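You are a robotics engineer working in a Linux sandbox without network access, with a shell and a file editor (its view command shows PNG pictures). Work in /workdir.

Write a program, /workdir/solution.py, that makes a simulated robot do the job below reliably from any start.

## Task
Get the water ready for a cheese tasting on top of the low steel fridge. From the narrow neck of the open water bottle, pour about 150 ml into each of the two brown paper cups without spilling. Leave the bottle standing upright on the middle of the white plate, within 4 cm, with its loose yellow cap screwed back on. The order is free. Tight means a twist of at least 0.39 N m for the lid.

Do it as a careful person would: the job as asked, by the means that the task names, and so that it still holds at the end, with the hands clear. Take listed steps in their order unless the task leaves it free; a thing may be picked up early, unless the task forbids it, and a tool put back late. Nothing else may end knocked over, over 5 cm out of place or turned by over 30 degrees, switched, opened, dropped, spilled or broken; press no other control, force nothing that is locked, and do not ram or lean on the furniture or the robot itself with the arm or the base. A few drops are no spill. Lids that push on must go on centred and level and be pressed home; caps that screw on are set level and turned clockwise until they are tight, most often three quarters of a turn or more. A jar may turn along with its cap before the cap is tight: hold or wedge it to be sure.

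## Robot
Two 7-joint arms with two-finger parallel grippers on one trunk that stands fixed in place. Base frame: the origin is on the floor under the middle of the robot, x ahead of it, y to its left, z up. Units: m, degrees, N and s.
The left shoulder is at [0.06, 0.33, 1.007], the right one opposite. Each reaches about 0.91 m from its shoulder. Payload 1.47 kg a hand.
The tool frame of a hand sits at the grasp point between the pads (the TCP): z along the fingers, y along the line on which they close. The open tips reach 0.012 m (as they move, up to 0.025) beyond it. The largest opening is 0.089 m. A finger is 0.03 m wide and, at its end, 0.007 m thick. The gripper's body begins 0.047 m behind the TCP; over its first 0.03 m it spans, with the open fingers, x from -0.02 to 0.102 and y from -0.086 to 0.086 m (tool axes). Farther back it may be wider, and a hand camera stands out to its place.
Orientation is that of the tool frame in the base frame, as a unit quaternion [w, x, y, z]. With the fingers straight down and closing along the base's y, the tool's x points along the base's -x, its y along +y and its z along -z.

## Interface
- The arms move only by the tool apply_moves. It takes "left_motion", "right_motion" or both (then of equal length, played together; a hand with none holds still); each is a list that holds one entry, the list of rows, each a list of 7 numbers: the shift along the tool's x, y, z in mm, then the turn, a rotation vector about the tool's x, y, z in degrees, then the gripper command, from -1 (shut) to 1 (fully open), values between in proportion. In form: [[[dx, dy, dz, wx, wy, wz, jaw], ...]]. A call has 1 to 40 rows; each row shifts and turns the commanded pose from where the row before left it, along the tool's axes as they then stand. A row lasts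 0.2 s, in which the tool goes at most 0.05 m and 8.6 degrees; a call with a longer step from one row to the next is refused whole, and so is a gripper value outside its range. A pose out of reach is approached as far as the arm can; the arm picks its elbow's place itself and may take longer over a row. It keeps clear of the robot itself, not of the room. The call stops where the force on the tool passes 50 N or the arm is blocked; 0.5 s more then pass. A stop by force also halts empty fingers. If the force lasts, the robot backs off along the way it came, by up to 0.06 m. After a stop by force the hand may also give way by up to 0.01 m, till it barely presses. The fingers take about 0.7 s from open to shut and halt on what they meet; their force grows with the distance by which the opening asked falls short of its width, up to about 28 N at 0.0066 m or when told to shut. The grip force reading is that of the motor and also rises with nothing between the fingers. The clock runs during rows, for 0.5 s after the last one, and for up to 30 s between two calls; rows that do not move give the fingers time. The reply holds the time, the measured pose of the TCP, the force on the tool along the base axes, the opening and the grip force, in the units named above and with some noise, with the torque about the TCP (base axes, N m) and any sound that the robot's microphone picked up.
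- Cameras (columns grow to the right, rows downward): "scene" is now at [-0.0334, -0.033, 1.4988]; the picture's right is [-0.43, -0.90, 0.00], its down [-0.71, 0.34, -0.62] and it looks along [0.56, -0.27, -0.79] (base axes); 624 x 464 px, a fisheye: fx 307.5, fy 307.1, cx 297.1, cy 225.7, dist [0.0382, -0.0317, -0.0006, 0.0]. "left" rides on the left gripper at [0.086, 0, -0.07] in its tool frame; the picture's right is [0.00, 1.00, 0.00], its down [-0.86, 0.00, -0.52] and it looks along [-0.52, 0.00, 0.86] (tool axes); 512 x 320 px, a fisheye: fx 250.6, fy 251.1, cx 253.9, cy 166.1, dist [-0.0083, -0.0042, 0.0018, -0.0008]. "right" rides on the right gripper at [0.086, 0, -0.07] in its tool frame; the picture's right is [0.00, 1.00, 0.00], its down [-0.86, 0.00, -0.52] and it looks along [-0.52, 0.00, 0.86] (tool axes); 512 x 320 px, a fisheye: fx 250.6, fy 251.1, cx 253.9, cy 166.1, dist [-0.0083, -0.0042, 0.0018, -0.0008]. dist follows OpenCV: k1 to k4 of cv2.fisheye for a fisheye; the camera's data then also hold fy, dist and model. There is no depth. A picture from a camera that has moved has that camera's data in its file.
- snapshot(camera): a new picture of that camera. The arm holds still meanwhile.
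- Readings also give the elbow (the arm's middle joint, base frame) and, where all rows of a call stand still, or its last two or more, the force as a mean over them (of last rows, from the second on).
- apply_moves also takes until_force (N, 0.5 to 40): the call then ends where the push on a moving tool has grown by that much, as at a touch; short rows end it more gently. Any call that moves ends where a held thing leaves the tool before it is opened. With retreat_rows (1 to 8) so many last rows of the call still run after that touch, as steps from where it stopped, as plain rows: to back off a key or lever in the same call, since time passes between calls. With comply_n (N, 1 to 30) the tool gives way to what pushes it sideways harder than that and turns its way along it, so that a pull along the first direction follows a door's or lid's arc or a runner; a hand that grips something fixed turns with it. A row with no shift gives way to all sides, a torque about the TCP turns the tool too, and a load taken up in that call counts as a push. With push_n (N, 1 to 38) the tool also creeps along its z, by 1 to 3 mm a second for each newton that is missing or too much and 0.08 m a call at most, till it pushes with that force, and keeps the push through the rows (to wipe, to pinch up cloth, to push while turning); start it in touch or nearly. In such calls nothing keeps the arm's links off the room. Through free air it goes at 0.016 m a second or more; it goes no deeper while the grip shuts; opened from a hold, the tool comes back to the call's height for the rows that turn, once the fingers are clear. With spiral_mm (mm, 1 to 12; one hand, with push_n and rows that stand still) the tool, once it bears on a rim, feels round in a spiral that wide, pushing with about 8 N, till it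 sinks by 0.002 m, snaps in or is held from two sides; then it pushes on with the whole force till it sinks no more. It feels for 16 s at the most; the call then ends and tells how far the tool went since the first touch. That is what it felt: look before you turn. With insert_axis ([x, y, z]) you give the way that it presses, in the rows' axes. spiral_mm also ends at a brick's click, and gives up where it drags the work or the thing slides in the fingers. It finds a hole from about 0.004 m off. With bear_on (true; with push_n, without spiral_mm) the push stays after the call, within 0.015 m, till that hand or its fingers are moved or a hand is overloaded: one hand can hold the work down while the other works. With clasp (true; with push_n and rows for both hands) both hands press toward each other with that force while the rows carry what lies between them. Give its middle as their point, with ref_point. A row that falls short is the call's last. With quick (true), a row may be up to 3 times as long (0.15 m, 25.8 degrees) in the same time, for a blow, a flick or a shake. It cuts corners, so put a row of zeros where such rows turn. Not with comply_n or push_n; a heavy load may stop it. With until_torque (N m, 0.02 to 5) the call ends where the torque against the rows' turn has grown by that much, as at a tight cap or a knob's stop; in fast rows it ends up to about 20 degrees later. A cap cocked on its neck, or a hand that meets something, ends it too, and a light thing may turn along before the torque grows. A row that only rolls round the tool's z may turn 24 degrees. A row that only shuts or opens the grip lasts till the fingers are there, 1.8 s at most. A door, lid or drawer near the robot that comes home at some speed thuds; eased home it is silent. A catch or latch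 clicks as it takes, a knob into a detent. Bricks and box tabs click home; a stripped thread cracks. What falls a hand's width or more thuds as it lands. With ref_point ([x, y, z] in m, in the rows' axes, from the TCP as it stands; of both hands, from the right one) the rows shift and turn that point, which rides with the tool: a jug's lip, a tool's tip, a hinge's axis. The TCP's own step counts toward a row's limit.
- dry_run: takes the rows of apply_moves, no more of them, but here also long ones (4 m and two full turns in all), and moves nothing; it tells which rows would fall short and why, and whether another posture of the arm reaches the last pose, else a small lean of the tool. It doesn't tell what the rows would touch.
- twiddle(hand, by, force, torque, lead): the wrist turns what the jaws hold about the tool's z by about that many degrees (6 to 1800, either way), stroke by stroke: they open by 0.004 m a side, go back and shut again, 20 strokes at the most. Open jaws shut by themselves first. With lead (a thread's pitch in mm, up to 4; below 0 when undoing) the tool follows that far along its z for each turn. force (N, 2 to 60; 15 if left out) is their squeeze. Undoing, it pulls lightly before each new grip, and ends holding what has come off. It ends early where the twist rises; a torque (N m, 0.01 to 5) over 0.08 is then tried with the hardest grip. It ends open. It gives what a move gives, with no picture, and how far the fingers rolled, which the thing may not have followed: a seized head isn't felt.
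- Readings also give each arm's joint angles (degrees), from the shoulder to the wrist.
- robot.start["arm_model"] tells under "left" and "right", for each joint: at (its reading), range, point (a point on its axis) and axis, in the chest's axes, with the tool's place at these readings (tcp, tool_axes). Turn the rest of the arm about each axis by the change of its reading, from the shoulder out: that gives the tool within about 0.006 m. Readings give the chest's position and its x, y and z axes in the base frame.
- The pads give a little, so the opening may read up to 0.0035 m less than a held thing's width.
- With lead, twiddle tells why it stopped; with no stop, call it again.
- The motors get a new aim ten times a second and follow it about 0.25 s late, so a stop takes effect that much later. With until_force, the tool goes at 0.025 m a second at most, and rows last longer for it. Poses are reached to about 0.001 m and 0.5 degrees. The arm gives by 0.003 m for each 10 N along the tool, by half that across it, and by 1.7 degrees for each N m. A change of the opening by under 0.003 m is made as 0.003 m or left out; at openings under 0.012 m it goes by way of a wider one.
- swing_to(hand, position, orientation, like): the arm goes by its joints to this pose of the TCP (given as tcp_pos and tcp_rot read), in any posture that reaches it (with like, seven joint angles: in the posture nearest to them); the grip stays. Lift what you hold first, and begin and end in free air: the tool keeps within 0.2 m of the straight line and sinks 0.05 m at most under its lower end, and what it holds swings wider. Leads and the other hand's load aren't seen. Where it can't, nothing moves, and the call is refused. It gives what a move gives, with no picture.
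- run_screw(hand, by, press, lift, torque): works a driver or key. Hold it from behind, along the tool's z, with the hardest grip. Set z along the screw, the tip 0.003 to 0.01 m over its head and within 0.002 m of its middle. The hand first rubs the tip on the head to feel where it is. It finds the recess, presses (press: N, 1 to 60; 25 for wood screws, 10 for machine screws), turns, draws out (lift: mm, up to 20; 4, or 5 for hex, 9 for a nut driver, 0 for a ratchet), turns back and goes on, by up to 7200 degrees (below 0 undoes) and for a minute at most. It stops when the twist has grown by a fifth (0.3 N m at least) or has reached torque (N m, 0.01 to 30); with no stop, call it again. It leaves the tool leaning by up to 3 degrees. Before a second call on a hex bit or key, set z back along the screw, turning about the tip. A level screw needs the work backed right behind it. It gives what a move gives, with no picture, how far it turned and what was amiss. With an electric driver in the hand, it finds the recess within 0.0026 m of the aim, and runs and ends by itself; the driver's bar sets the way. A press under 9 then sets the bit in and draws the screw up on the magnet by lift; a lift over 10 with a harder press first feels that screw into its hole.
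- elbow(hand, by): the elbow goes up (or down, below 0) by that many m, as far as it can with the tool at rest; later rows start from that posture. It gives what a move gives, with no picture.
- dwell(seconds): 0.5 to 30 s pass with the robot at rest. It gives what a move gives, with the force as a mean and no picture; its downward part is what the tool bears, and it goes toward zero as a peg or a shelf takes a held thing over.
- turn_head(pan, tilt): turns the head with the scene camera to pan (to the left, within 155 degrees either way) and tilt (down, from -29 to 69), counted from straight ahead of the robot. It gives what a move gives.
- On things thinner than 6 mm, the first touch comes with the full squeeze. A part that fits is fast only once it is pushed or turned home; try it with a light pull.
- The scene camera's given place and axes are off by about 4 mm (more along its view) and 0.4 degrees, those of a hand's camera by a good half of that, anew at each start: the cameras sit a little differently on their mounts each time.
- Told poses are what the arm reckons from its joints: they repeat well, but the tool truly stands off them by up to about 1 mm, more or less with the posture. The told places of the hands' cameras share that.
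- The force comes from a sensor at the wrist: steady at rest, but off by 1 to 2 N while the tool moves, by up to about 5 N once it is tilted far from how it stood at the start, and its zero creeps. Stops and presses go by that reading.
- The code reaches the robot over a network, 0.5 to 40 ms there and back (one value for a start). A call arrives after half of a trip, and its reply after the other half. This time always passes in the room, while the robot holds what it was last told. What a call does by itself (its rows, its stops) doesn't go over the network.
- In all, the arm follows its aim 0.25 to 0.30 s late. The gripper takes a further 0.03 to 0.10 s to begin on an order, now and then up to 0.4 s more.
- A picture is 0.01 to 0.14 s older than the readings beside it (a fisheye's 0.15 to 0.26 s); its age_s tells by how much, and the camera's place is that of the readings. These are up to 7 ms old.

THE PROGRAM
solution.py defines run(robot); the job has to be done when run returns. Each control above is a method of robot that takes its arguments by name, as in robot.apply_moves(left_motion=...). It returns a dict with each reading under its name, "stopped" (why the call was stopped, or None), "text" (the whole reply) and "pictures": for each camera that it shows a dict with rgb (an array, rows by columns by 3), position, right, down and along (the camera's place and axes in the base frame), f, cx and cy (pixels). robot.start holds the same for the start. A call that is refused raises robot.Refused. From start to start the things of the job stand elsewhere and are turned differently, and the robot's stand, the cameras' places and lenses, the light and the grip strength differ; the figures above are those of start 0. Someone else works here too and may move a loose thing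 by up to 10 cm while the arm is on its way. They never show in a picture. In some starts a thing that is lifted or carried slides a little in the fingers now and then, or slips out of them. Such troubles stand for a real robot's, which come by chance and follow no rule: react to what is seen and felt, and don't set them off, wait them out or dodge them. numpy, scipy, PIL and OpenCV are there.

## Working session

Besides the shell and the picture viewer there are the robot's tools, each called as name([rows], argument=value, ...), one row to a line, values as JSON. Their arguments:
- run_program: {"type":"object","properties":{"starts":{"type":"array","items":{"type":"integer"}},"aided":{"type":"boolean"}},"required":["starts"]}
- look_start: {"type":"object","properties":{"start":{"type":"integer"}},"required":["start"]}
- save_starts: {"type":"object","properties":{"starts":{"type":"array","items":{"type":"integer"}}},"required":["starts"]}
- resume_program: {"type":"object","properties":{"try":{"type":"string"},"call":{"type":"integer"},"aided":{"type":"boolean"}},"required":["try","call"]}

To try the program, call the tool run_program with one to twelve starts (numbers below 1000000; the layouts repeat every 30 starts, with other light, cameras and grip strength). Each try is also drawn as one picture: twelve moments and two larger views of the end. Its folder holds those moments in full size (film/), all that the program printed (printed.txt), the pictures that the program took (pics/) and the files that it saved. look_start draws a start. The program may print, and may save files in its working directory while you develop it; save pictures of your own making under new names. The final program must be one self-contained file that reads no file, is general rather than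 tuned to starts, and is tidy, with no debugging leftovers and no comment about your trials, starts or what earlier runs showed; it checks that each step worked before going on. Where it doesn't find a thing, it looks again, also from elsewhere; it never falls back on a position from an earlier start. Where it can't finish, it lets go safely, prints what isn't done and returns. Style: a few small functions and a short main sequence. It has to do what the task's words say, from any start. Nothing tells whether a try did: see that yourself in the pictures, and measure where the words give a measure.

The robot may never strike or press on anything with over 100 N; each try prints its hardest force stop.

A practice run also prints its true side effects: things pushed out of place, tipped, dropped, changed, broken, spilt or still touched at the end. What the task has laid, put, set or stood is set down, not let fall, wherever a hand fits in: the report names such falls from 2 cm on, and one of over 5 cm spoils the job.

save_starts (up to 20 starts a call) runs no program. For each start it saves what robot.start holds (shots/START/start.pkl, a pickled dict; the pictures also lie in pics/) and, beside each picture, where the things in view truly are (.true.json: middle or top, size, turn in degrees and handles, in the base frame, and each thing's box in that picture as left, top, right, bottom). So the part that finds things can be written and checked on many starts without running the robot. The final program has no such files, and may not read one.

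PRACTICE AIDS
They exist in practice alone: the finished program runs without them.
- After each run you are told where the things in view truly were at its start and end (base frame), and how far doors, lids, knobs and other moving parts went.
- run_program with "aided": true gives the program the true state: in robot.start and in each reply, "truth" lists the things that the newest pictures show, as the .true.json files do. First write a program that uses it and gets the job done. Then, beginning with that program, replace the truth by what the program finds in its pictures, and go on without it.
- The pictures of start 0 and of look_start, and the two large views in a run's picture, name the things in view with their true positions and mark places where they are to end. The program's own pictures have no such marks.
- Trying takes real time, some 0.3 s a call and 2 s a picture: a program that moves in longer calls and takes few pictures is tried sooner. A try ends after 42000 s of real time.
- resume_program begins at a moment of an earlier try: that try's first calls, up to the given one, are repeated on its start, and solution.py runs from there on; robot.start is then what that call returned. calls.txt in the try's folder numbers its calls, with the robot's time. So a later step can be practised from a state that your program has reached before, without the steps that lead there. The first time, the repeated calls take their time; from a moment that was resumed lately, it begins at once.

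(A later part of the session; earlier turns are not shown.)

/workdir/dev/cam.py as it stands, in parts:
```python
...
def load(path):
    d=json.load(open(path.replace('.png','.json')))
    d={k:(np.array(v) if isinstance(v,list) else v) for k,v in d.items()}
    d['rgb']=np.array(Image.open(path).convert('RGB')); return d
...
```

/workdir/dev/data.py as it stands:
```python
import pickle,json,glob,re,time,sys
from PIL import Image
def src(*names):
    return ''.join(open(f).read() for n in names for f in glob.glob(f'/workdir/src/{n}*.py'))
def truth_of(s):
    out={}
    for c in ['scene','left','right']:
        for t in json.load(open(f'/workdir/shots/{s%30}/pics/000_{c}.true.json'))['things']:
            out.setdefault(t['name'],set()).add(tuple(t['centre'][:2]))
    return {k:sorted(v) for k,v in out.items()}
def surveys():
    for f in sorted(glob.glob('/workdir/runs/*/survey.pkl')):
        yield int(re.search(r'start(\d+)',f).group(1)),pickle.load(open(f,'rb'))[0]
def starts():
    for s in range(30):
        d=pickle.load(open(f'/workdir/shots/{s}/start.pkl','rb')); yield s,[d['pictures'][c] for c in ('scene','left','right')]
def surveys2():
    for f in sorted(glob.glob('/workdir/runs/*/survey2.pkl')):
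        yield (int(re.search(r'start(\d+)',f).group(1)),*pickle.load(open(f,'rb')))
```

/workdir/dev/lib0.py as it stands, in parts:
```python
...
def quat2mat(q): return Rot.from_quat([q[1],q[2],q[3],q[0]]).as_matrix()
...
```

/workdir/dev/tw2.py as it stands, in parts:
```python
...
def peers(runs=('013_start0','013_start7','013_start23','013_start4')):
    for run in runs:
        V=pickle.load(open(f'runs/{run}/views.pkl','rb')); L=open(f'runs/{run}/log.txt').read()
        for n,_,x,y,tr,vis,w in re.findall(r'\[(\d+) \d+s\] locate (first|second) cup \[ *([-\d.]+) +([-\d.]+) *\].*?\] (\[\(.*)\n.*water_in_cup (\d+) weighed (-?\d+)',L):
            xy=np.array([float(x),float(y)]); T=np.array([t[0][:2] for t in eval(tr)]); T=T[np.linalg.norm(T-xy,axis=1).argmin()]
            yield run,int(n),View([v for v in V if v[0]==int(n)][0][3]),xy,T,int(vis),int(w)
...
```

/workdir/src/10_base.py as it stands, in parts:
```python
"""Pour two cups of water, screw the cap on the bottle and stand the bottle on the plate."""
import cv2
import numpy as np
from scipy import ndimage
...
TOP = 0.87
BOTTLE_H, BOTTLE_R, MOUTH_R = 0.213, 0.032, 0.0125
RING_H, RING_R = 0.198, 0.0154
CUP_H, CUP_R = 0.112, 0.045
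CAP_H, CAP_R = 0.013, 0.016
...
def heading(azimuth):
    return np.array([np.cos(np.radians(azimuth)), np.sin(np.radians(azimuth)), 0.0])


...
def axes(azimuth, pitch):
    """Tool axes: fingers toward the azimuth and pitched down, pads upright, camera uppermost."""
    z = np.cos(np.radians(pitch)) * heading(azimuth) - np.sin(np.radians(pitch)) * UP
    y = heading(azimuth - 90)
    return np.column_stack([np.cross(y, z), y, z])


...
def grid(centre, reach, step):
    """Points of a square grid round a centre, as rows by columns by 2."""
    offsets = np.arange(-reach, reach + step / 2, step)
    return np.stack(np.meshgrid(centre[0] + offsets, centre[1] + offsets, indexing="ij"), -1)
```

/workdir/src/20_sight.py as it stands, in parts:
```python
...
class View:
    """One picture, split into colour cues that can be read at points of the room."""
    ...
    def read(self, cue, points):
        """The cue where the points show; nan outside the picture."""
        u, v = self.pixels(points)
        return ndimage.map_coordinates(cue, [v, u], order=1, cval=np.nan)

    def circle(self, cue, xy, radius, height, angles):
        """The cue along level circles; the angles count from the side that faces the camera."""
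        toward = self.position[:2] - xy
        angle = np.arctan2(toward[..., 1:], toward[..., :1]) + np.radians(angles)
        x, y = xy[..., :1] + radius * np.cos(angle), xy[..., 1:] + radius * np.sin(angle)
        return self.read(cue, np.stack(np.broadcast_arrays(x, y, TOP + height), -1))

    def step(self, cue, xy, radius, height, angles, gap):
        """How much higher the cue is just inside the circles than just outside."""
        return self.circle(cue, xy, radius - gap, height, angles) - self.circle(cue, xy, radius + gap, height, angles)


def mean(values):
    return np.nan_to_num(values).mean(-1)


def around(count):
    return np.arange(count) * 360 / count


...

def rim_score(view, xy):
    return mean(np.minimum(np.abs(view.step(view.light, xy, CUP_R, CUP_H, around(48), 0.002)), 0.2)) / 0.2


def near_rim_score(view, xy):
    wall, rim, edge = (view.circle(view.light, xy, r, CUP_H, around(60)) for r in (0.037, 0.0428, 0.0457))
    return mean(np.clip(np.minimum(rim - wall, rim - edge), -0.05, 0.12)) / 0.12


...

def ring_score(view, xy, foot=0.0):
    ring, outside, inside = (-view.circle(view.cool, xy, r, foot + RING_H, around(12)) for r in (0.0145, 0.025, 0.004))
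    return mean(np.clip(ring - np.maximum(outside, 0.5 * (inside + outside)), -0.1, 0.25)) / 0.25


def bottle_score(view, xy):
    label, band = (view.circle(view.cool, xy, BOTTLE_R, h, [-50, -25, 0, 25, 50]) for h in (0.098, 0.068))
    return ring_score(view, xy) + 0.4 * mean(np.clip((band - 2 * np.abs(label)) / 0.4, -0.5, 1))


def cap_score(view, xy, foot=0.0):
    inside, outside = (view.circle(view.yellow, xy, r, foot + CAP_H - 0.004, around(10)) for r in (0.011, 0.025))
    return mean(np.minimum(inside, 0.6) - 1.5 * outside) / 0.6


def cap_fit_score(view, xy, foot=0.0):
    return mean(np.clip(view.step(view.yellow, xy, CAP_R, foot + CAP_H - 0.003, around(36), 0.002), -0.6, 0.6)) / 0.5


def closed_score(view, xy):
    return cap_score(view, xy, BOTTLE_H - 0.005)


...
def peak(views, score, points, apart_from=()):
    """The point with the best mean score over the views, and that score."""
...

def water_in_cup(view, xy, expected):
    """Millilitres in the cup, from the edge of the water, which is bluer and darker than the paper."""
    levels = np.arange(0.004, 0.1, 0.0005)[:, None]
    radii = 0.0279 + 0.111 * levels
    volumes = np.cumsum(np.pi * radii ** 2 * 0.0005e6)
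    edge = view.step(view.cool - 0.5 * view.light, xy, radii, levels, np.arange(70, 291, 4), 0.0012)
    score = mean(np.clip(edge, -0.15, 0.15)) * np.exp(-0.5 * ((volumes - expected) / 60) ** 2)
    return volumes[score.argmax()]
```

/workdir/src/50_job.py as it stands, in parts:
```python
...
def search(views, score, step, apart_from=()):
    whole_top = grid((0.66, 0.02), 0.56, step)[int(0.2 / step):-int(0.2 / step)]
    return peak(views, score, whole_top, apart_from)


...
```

View /workdir/view/a.png

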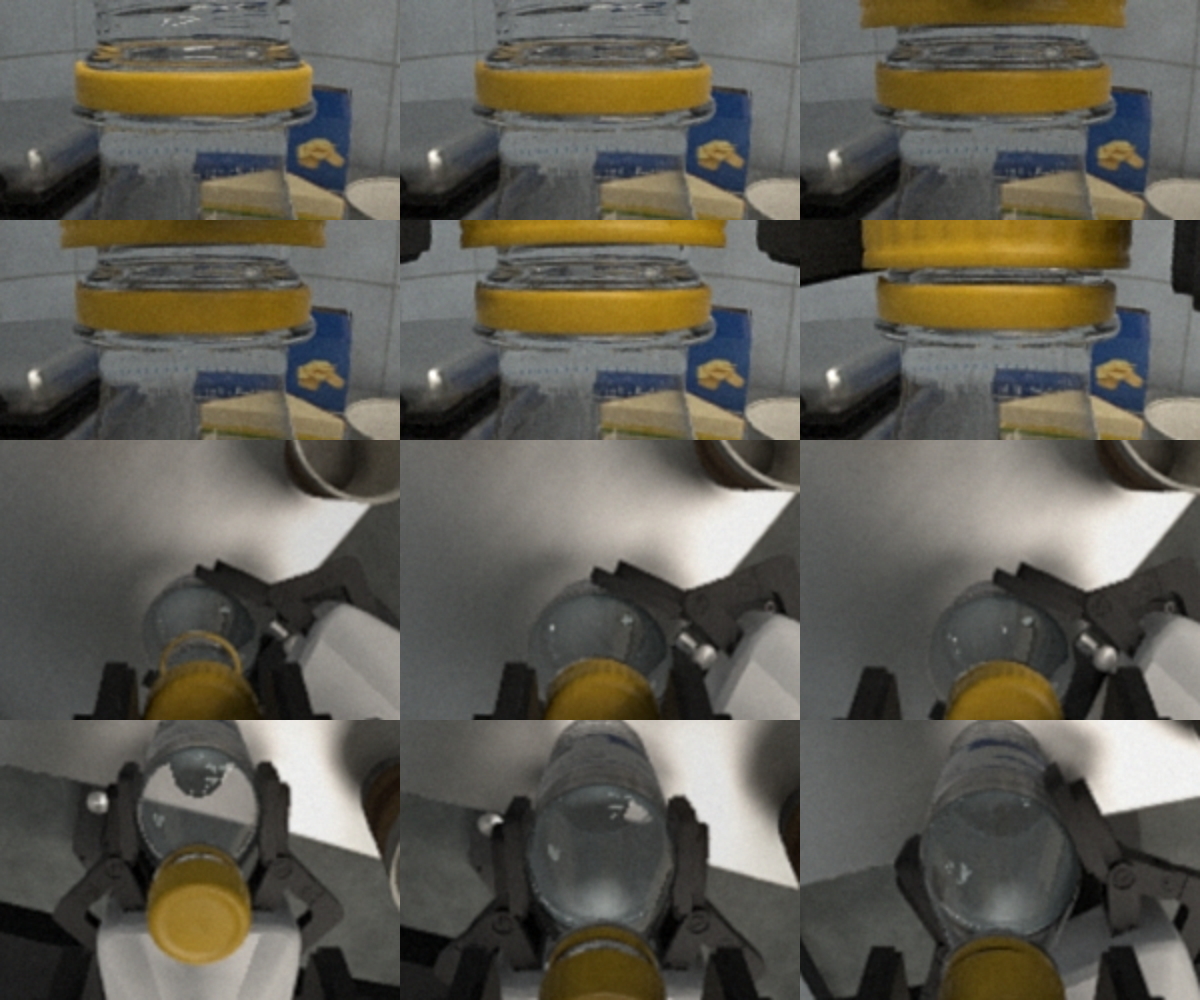

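```bash
cd /workdir && python3 - <<'E'
import re
s=open('src/20_sight.py').read()
def sub(name,new):
    global s
    m=re.search(r'^def '+name+r'\(.*?(?=^def |\Z)',s,re.S|re.M); assert m,name
    s=s[:m.start()]+(new.strip('\n')+'\n\n\n' if new else '')+s[m.end():]
sub('rim_score','''
def rim_score(view, xy, foot=0.0):
    light, cool = (view.step(cue, xy, RIM_R, foot + CUP_H, around(60), 0.0012) for cue in (view.light, view.cool))
    return mean(np.minimum(np.hypot(light, 2 * cool), 0.18)) / 0.18
''')
sub('near_rim_score','')
sub('ring_score','''
def ring_score(view, xy, foot):
    ring, outside, inside = (-view.circle(view.cool, xy, r, foot + RING_H, around(12)) for r in (0.0145, 0.025, 0.004))
    return mean(np.clip(ring - np.maximum(outside, 0.5 * (inside + outside)), -0.1, 0.25)) / 0.25


def neck_score(view, xy, foot, frame):
    """The thin ring from close by, on a bottle with those axes."""
    centres = np.insert(xy, 2, TOP + foot + RING_H + 0.001, axis=-1)[..., None, :]
    spokes = np.array([heading(angle) for angle in around(36)]) @ frame.T
    inside, ring, outside = (view.read(view.yellow, centres + r * spokes) for r in (0.012, 0.0145, 0.017))
    return mean(ring - np.maximum(inside, outside)) / 0.2
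''')
sub('bottle_score','''
def bottle_score(view, xy, foot):
    label, band = (view.circle(view.cool, xy, BOTTLE_R, foot + h, [-50, -25, 0, 25, 50]) for h in (0.098, 0.068))
    return ring_score(view, xy, foot) + 0.4 * mean(np.clip((band - 2 * np.abs(label)) / 0.4, -0.5, 1))
''')
sub('cap_fit_score','''
def outline_score(view, xy, foot=0.0):
    """The cap from close by: its lower edge on the near side, its upper edge on the far side."""
    far = np.cos(np.radians(around(48))) * np.linalg.norm(view.position[:2] - xy, axis=-1, keepdims=True) < CAP_R
    return sum(mean(view.step(view.yellow, xy, 0.0153, foot + 0.012 * far, around(48), gap)) for gap in (0.001, 0.002))
''')
sub('closed_score','''
def closed_score(view, xy, foot):
    return cap_score(view, xy, foot + RING_H + 0.005)
''')
sub('water_in_cup','''
def water_in_cup(view, xy, expected):
    """Millilitres in the cup, from the edge of the water, which is bluer and darker than the paper."""
    fits = [(*peak([view], partial(rim_score, foot=foot), grid(xy, 0.004, 0.0004)), foot) for foot in np.arange(-0.008, 0.009, 0.002)]
    xy, _, foot = max(fits, key=lambda fit: fit[1])
    levels = np.arange(0.004, 0.1, 0.0005)[:, None]
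    radii = 0.0279 + 0.111 * levels
    volumes = np.cumsum(np.pi * radii ** 2 * 0.0005e6)
    edge = view.step(view.cool - 0.5 * view.light, xy, radii, foot + levels, np.arange(50, 311, 4), 0.0012)
    score = mean(np.clip(edge, -0.15, 0.15)) * np.exp(-0.5 * ((volumes - expected) / 80) ** 2)
    return volumes[score.argmax()]
''')
open('src/20_sight.py','w').write(s.rstrip('\n')+'\n')
b=open('src/10_base.py').read()
b=b.replace('import cv2\n','from functools import partial\n\nimport cv2\n').replace('CUP_H, CUP_R = 0.112, 0.045','CUP_H, CUP_R, RIM_R = 0.112, 0.045, 0.0442')
open('src/10_base.py','w').write(b)
E
cat > dev/tw4.py <<'E'
import sys; sys.path.insert(0,'dev')
from tw2 import *
from lib0 import quat2mat
np.set_printoptions(precision=1,suppress=True,linewidth=200)
for run,n,v,xy,T,vis,w in peers():
    c,q=peak([v],rim_score,grid(xy,0.04,0.002)); c,q2=peak([v],rim_score,grid(c,0.003,0.0005)); G=grid(xy,0.06,0.002); S=rim_score(v,G); S[np.linalg.norm(G-c,axis=2)<0.02]=0
    print(run[9:],n,'w',w,[round(water_in_cup(v,c,e)) for e in (w,w-50,w+50)],round(q,2),round(q2,2),'false',S.max().round(2),(c-T)*1000)
for s in (0,7,23):
    V=pickle.load(open(f'runs/013_start{s}/views.pkl','rb'))
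    for n,c,r,p in [v for v in V if v[1]=='left'][3:]:
        v=View(p); lid=[t for t in r['truth'] if t['name']=='lid']
        if not lid or v.position[2]>1.38: continue
        T=np.array(lid[0]['centre']); f0=T[2]-0.0065-TOP
        b=peak([v],partial(outline_score,foot=f0),grid(T[:2],0.008,0.0003)); print(s,n,(b[0]-T[:2])*1000,round(b[1],2))
    B=np.array([t for t in r['truth'] if t['name']=='water bottle'][0]['centre'][:2]); F=quat2mat(r['right_tcp_rot'])@axes(0,0).T
    for sq in (1,0.94,(r['right_grip_width']+0.002)/0.064):
        f=partial(neck_score,foot=0.009*(s!=7),frame=F*[1,sq,1]); b=peak([v],f,grid(B,0.04,0.0005)); print('  ring',round(sq,2),(b[0]-B)*1000,round(b[1],2), round(peak([v],f,grid(B+0.0005,0.04,0.002))[1],2))
E
python3 dev/tw4.py; cat dev/tq.py
```

```text
0 33 w -1 [28, 23, 41] 0.85 0.9 false 0.42 [0.  0.5]
0 39 w 88 [93, 88, 96] 0.84 0.88 false 0.46 [0.  0.5]
0 44 w 124 [128, 124, 131] 0.85 0.9 false 0.44 [0. 1.]
0 49 w 128 [143, 140, 145] 0.86 0.91 false 0.44 [0.  1.5]
0 56 w -1 [34, 30, 41] 0.87 0.9 false 0.37 [-0.5  2. ]
0 62 w 70 [96, 93, 99] 0.87 0.89 false 0.35 [0.  1.5]
0 67 w 124 [136, 135, 140] 0.86 0.91 false 0.36 [0.  1.5]
7 33 w -1 [26, 22, 32] 0.85 0.86 false 0.45 [ 2.5 -2. ]
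7 39 w 94 [88, 85, 93] 0.84 0.84 false 0.46 [ 2. -2.]
7 44 w 102 [101, 98, 104] 0.85 0.85 false 0.46 [ 2. -2.]
7 49 w 140 [129, 126, 131] 0.86 0.86 false 0.48 [ 2. -2.]
7 56 w 3 [25, 21, 32] 0.87 0.92 false 0.44 [ 2.5 -1.5]
7 62 w 88 [90, 88, 96] 0.88 0.91 false 0.49 [ 2.  -1.5]
7 67 w 81 [101, 98, 104] 0.86 0.92 false 0.48 [ 2. -1.]
7 72 w 86 [131, 128, 133] 0.87 0.89 false 0.47 [ 2.  -1.5]
23 33 w 1 [53, 43, 68] 0.85 0.86 false 0.45 [-2.  4.]
23 39 w 111 [107, 104, 111] 0.86 0.88 false 0.45 [-2.   4.5]
23 44 w 131 [119, 111, 121] 0.87 0.88 false 0.47 [-2.   4.5]
23 51 w -1 [33, 28, 49] 0.83 0.85 false 0.44 [-1.5  4.5]
23 57 w 63 [86, 82, 90] 0.82 0.85 false 0.43 [-1.5  4.5]
23 62 w 99 [135, 131, 138] 0.82 0.84 false 0.43 [-1.5  4.5]
4 33 w 0 [13, 12, 19] 0.79 0.81 false 0.57 [ 5.  -3.5]
0 73 [1.  2.5] 0.67
0 75 [0.1 0.7] 0.82
0 77 [-0.2  0.7] 0.82
0 93 [-1.7  0.4] 0.7
  ring 1 [-1.5  1. ] 0.39 0.34
  ring 0.94 [-1.5  1. ] 0.6 0.54
  ring 0.88 [-1.5  1. ] 0.51 0.49
7 78 [2.2 2.2] 0.61
7 80 [2.2 2.2] 0.67
7 82 [2.5 1.9] 0.67
7 100 [1.6 1.9] 0.66
  ring 1 [0.  1.5] 0.38 0.24
  ring 0.94 [0.  1.5] 0.67 0.42
  ring 0.88 [0.  1.5] 0.71 0.46
23 68 [-1.1 -2.6] 0.65
23 70 [-1.7 -1.7] 0.77
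23 72 [-1.4 -2.3] 0.84
23 88 [-0.2 -1.4] 0.74
  ring 1 [-1.  0.] 0.14 0.09
  ring 0.94 [-0.5 -0.5] 0.3 0.15
  ring 0.9 [-0.5 -1. ] 0.33 0.18
import sys; sys.path.insert(0,'dev')
from data import *
exec(src('10','20'))
np.set_printoptions(precision=3,suppress=True,linewidth=200)
def err(p,ts): return round(1000*min(np.linalg.norm(p-t) for t in ts))
out={}; ims=[]
for s,pics,rd in surveys2():
    V=[View(p) for p in pics]; T=truth_of(s)
    G=lambda st:grid((0.66,0.02),0.56,st)[int(0.2/st):-int(0.2/st)]
    c1,s1=peak(V,cup_score,G(0.01)); c2,s2=peak(V,cup_score,G(0.01),[c1]); c3,s3=peak(V,cup_score,G(0.01),[c1,c2])
    r1,q1=peak(V[:-1],rim_score,grid(c1,0.03,0.002)); r2,q2=peak(V[:-1],rim_score,grid(c2,0.03,0.002))
    txt=[f"cups ({s1:.2f} {s2:.2f} | {s3:.2f}) rim {err(r1,T['paper cup'])},{err(r2,T['paper cup'])} ({q1:.2f} {q2:.2f})"]; P={'cups':[r1,r2]}
    for name,sc,st in (('water bottle',bottle_score,0.005),('tasting plate',plate_score,0.008),('lid',cap_score,0.006)):
        p,a=peak(V,sc,G(st)); _,b=peak(V,sc,G(st),[p]); P[name]=p
        txt.append(f"{name[-6:]} {err(p,T[name]) if name in T else p} ({a:.2f}|{b:.2f})")
    f=front_edge(V); known=[(*r1,CUP_R,CUP_H),(*r2,CUP_R,CUP_H),(*P['water bottle'],BOTTLE_R,BOTTLE_H),(*P['lid'],CAP_R,CAP_H),(*P['tasting plate'],PLATE_R,PLATE_H)]
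    cl=clutter_points(V,f,known); out[s]=(P,f,cl,known,rd)
    print(s,'  '.join(txt),round(f,3),len(cl))
    im=np.full((400,500,3),255,np.uint8); px=lambda p:(int(250-p[1]*500),int(400-(p[0]-0.3)*500))
    for p in cl: cv2.circle(im,px(p),3,(90,90,90),-1)
    for k in known: cv2.circle(im,px(k),int(k[2]*500),(255,0,0),1)
    cv2.line(im,px((f,-0.5)),px((f,0.5)),(0,0,255)); cv2.putText(im,str(s),(5,390),0,0.7,(0,0,0)); cv2.rectangle(im,(0,0),(499,399),(0,0,0)); ims.append(im)
pickle.dump(out,open('dev/scenes.pkl','wb'))
Image.fromarray(np.vstack([np.hstack(ims[i:i+4]) for i in (0,4,8)])).resize((1400,840)).save('view/a.png')
```

```bash
cd /workdir && cat > dev/tw5.py <<'E'
import sys; sys.path.insert(0,'dev')
from tw2 import *
from lib0 import quat2mat
np.set_printoptions(precision=1,suppress=True,linewidth=200)
P=[p for p in peers() if p[6]>10]
ref=np.array([94,127,141,98,141,94,99,129,92,104,136,108,135,88,137])
keep=water_in_cup
for ang in (around(60),np.arange(40,321,5),np.arange(55,306,5)):
  for R in (0.0442,0.0446):
    def rim_score(view, xy, foot=0.0):
        light, cool = (view.step(cue, xy, R, foot + CUP_H, ang, 0.0012) for cue in (view.light, view.cool))
        return mean(np.minimum(np.hypot(light, 2 * cool), 0.18)) / 0.18
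    out=[];ft=[]
    for run,n,v,xy,T,vis,w in P:
        c,q=peak([v],rim_score,grid(xy,0.01,0.001)); out.append(water_in_cup(v,c,w)); 
        ft.append(max((peak([v], partial(rim_score, foot=foot), grid(c, 0.004, 0.0004))[1], foot) for foot in np.arange(-0.008, 0.009, 0.002))[1])
    print(len(ang),R,np.round(out-ref).astype(int),np.round(np.array(ft)*1000).astype(int))
for s in (0,7,23):
    V=pickle.load(open(f'runs/013_start{s}/views.pkl','rb')); n,c,r,p=[v for v in V if v[1]=='left'][-1]; v=View(p)
    B=np.array([t for t in r['truth'] if t['name']=='water bottle'][0]['centre'][:2]); F=quat2mat(r['right_tcp_rot'])@axes(0,0).T*[1,(r['right_grip_width']+0.002)/0.064,1]
    for cue in (v.yellow,-v.cool):
      for rr in ((0.012,0.0145,0.017),(0.0115,0.0145,0.0175),(0.012,0.015,0.018)):
        def f(view,xy):
            centres = np.insert(xy, 2, TOP + 0.009*(s!=7) + RING_H + 0.001, axis=-1)[..., None, :]
            spokes = np.array([heading(angle) for angle in around(36)]) @ F.T
            inside, ring, outside = (view.read(cue, centres + r * spokes) for r in rr)
            return mean(ring - np.maximum(inside, outside)) / 0.2
        G=grid(B+0.0005,0.04,0.001); S=f(v,G); b=peak([v],f,grid(B,0.005,0.0003)); m=S.max(); S[np.linalg.norm(G-B,axis=2)<0.006]=0
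        print(s,rr,(b[0]-B)*1000,round(b[1],2),round(m,2),round(S.max(),2))
E
python3 dev/tw5.py
```

```text
60 0.0442 [ -1   1   1  -2  -5  -6   2   0  -2  -3  -5  -1 -16  -2  -2] [-2 -2  0 -2 -2  0  0  0  0  0  2  2 -6  0  0]
60 0.0446 [ -3   1   1  -2  -5  -6   2   0  -2  -3  -8  -1 -18  -2  -2] [-6 -4 -2 -4 -4 -2 -2 -2 -2 -2 -2  0 -8 -2 -2]
57 0.0442 [ -1   1   1  -2  -5  -6   2   0  -2  -3  -7  -1 -16   0  -2] [-2 -2 -2 -2  0  0  2  0  4  4  2  2 -6  2  2]
57 0.0446 [ -1   1   1  -2  -5  -6   0   0  -2  -3  -8  -1 -16  -2  -2] [-4 -4 -4 -4 -4 -2  0  0  0  0  0 -2 -8 -2  0]
51 0.0442 [ -1   1   1  -2  -5  -6   2   0  -2  -3  -7  -1 -16   0  -2] [-2 -2 -2 -2  0  0  2  0  4  4  2  2 -6  2  2]
51 0.0446 [ -3   1   1  -2  -5  -6   0   0  -2  -3  -8  -1 -16  -2  -2] [-4 -4 -4 -4 -4 -2  0  0  2  0  0 -2 -8  0  0]
0 (0.012, 0.0145, 0.017) [-1.4  0.7] 0.51 0.49 0.03
0 (0.0115, 0.0145, 0.0175) [-1.4  1. ] 0.67 0.63 0.04
0 (0.012, 0.015, 0.018) [-1.1  1. ] 0.76 0.69 0.04
0 (0.012, 0.0145, 0.017) [-1.4  0.7] 1.07 1.02 0.06
0 (0.0115, 0.0145, 0.0175) [-1.4  1. ] 1.37 1.3 0.08
0 (0.012, 0.015, 0.018) [-1.1  1. ] 1.55 1.41 0.07
7 (0.012, 0.0145, 0.017) [-0.2  1.6] 0.72 0.67 0.04
7 (0.0115, 0.0145, 0.0175) [-0.2  1.6] 0.85 0.8 0.06
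7 (0.012, 0.015, 0.018) [-0.2  1.6] 0.87 0.83 0.05
7 (0.012, 0.0145, 0.017) [-0.2  1.6] 1.45 1.34 0.07
7 (0.0115, 0.0145, 0.0175) [-0.2  1.6] 1.71 1.62 0.11
7 (0.012, 0.015, 0.018) [-0.2  1.6] 1.76 1.67 0.11
23 (0.012, 0.0145, 0.017) [-0.5 -0.8] 0.34 0.33 0.05
23 (0.0115, 0.0145, 0.0175) [-0.5 -0.8] 0.42 0.41 0.08
23 (0.012, 0.015, 0.018) [-0.2 -0.5] 0.34 0.34 0.1
23 (0.012, 0.0145, 0.017) [-0.5 -0.8] 0.69 0.68 0.13
23 (0.0115, 0.0145, 0.0175) [-0.5 -0.8] 0.85 0.83 0.22
23 (0.012, 0.015, 0.018) [-0.2 -0.5] 0.69 0.69 0.26
```

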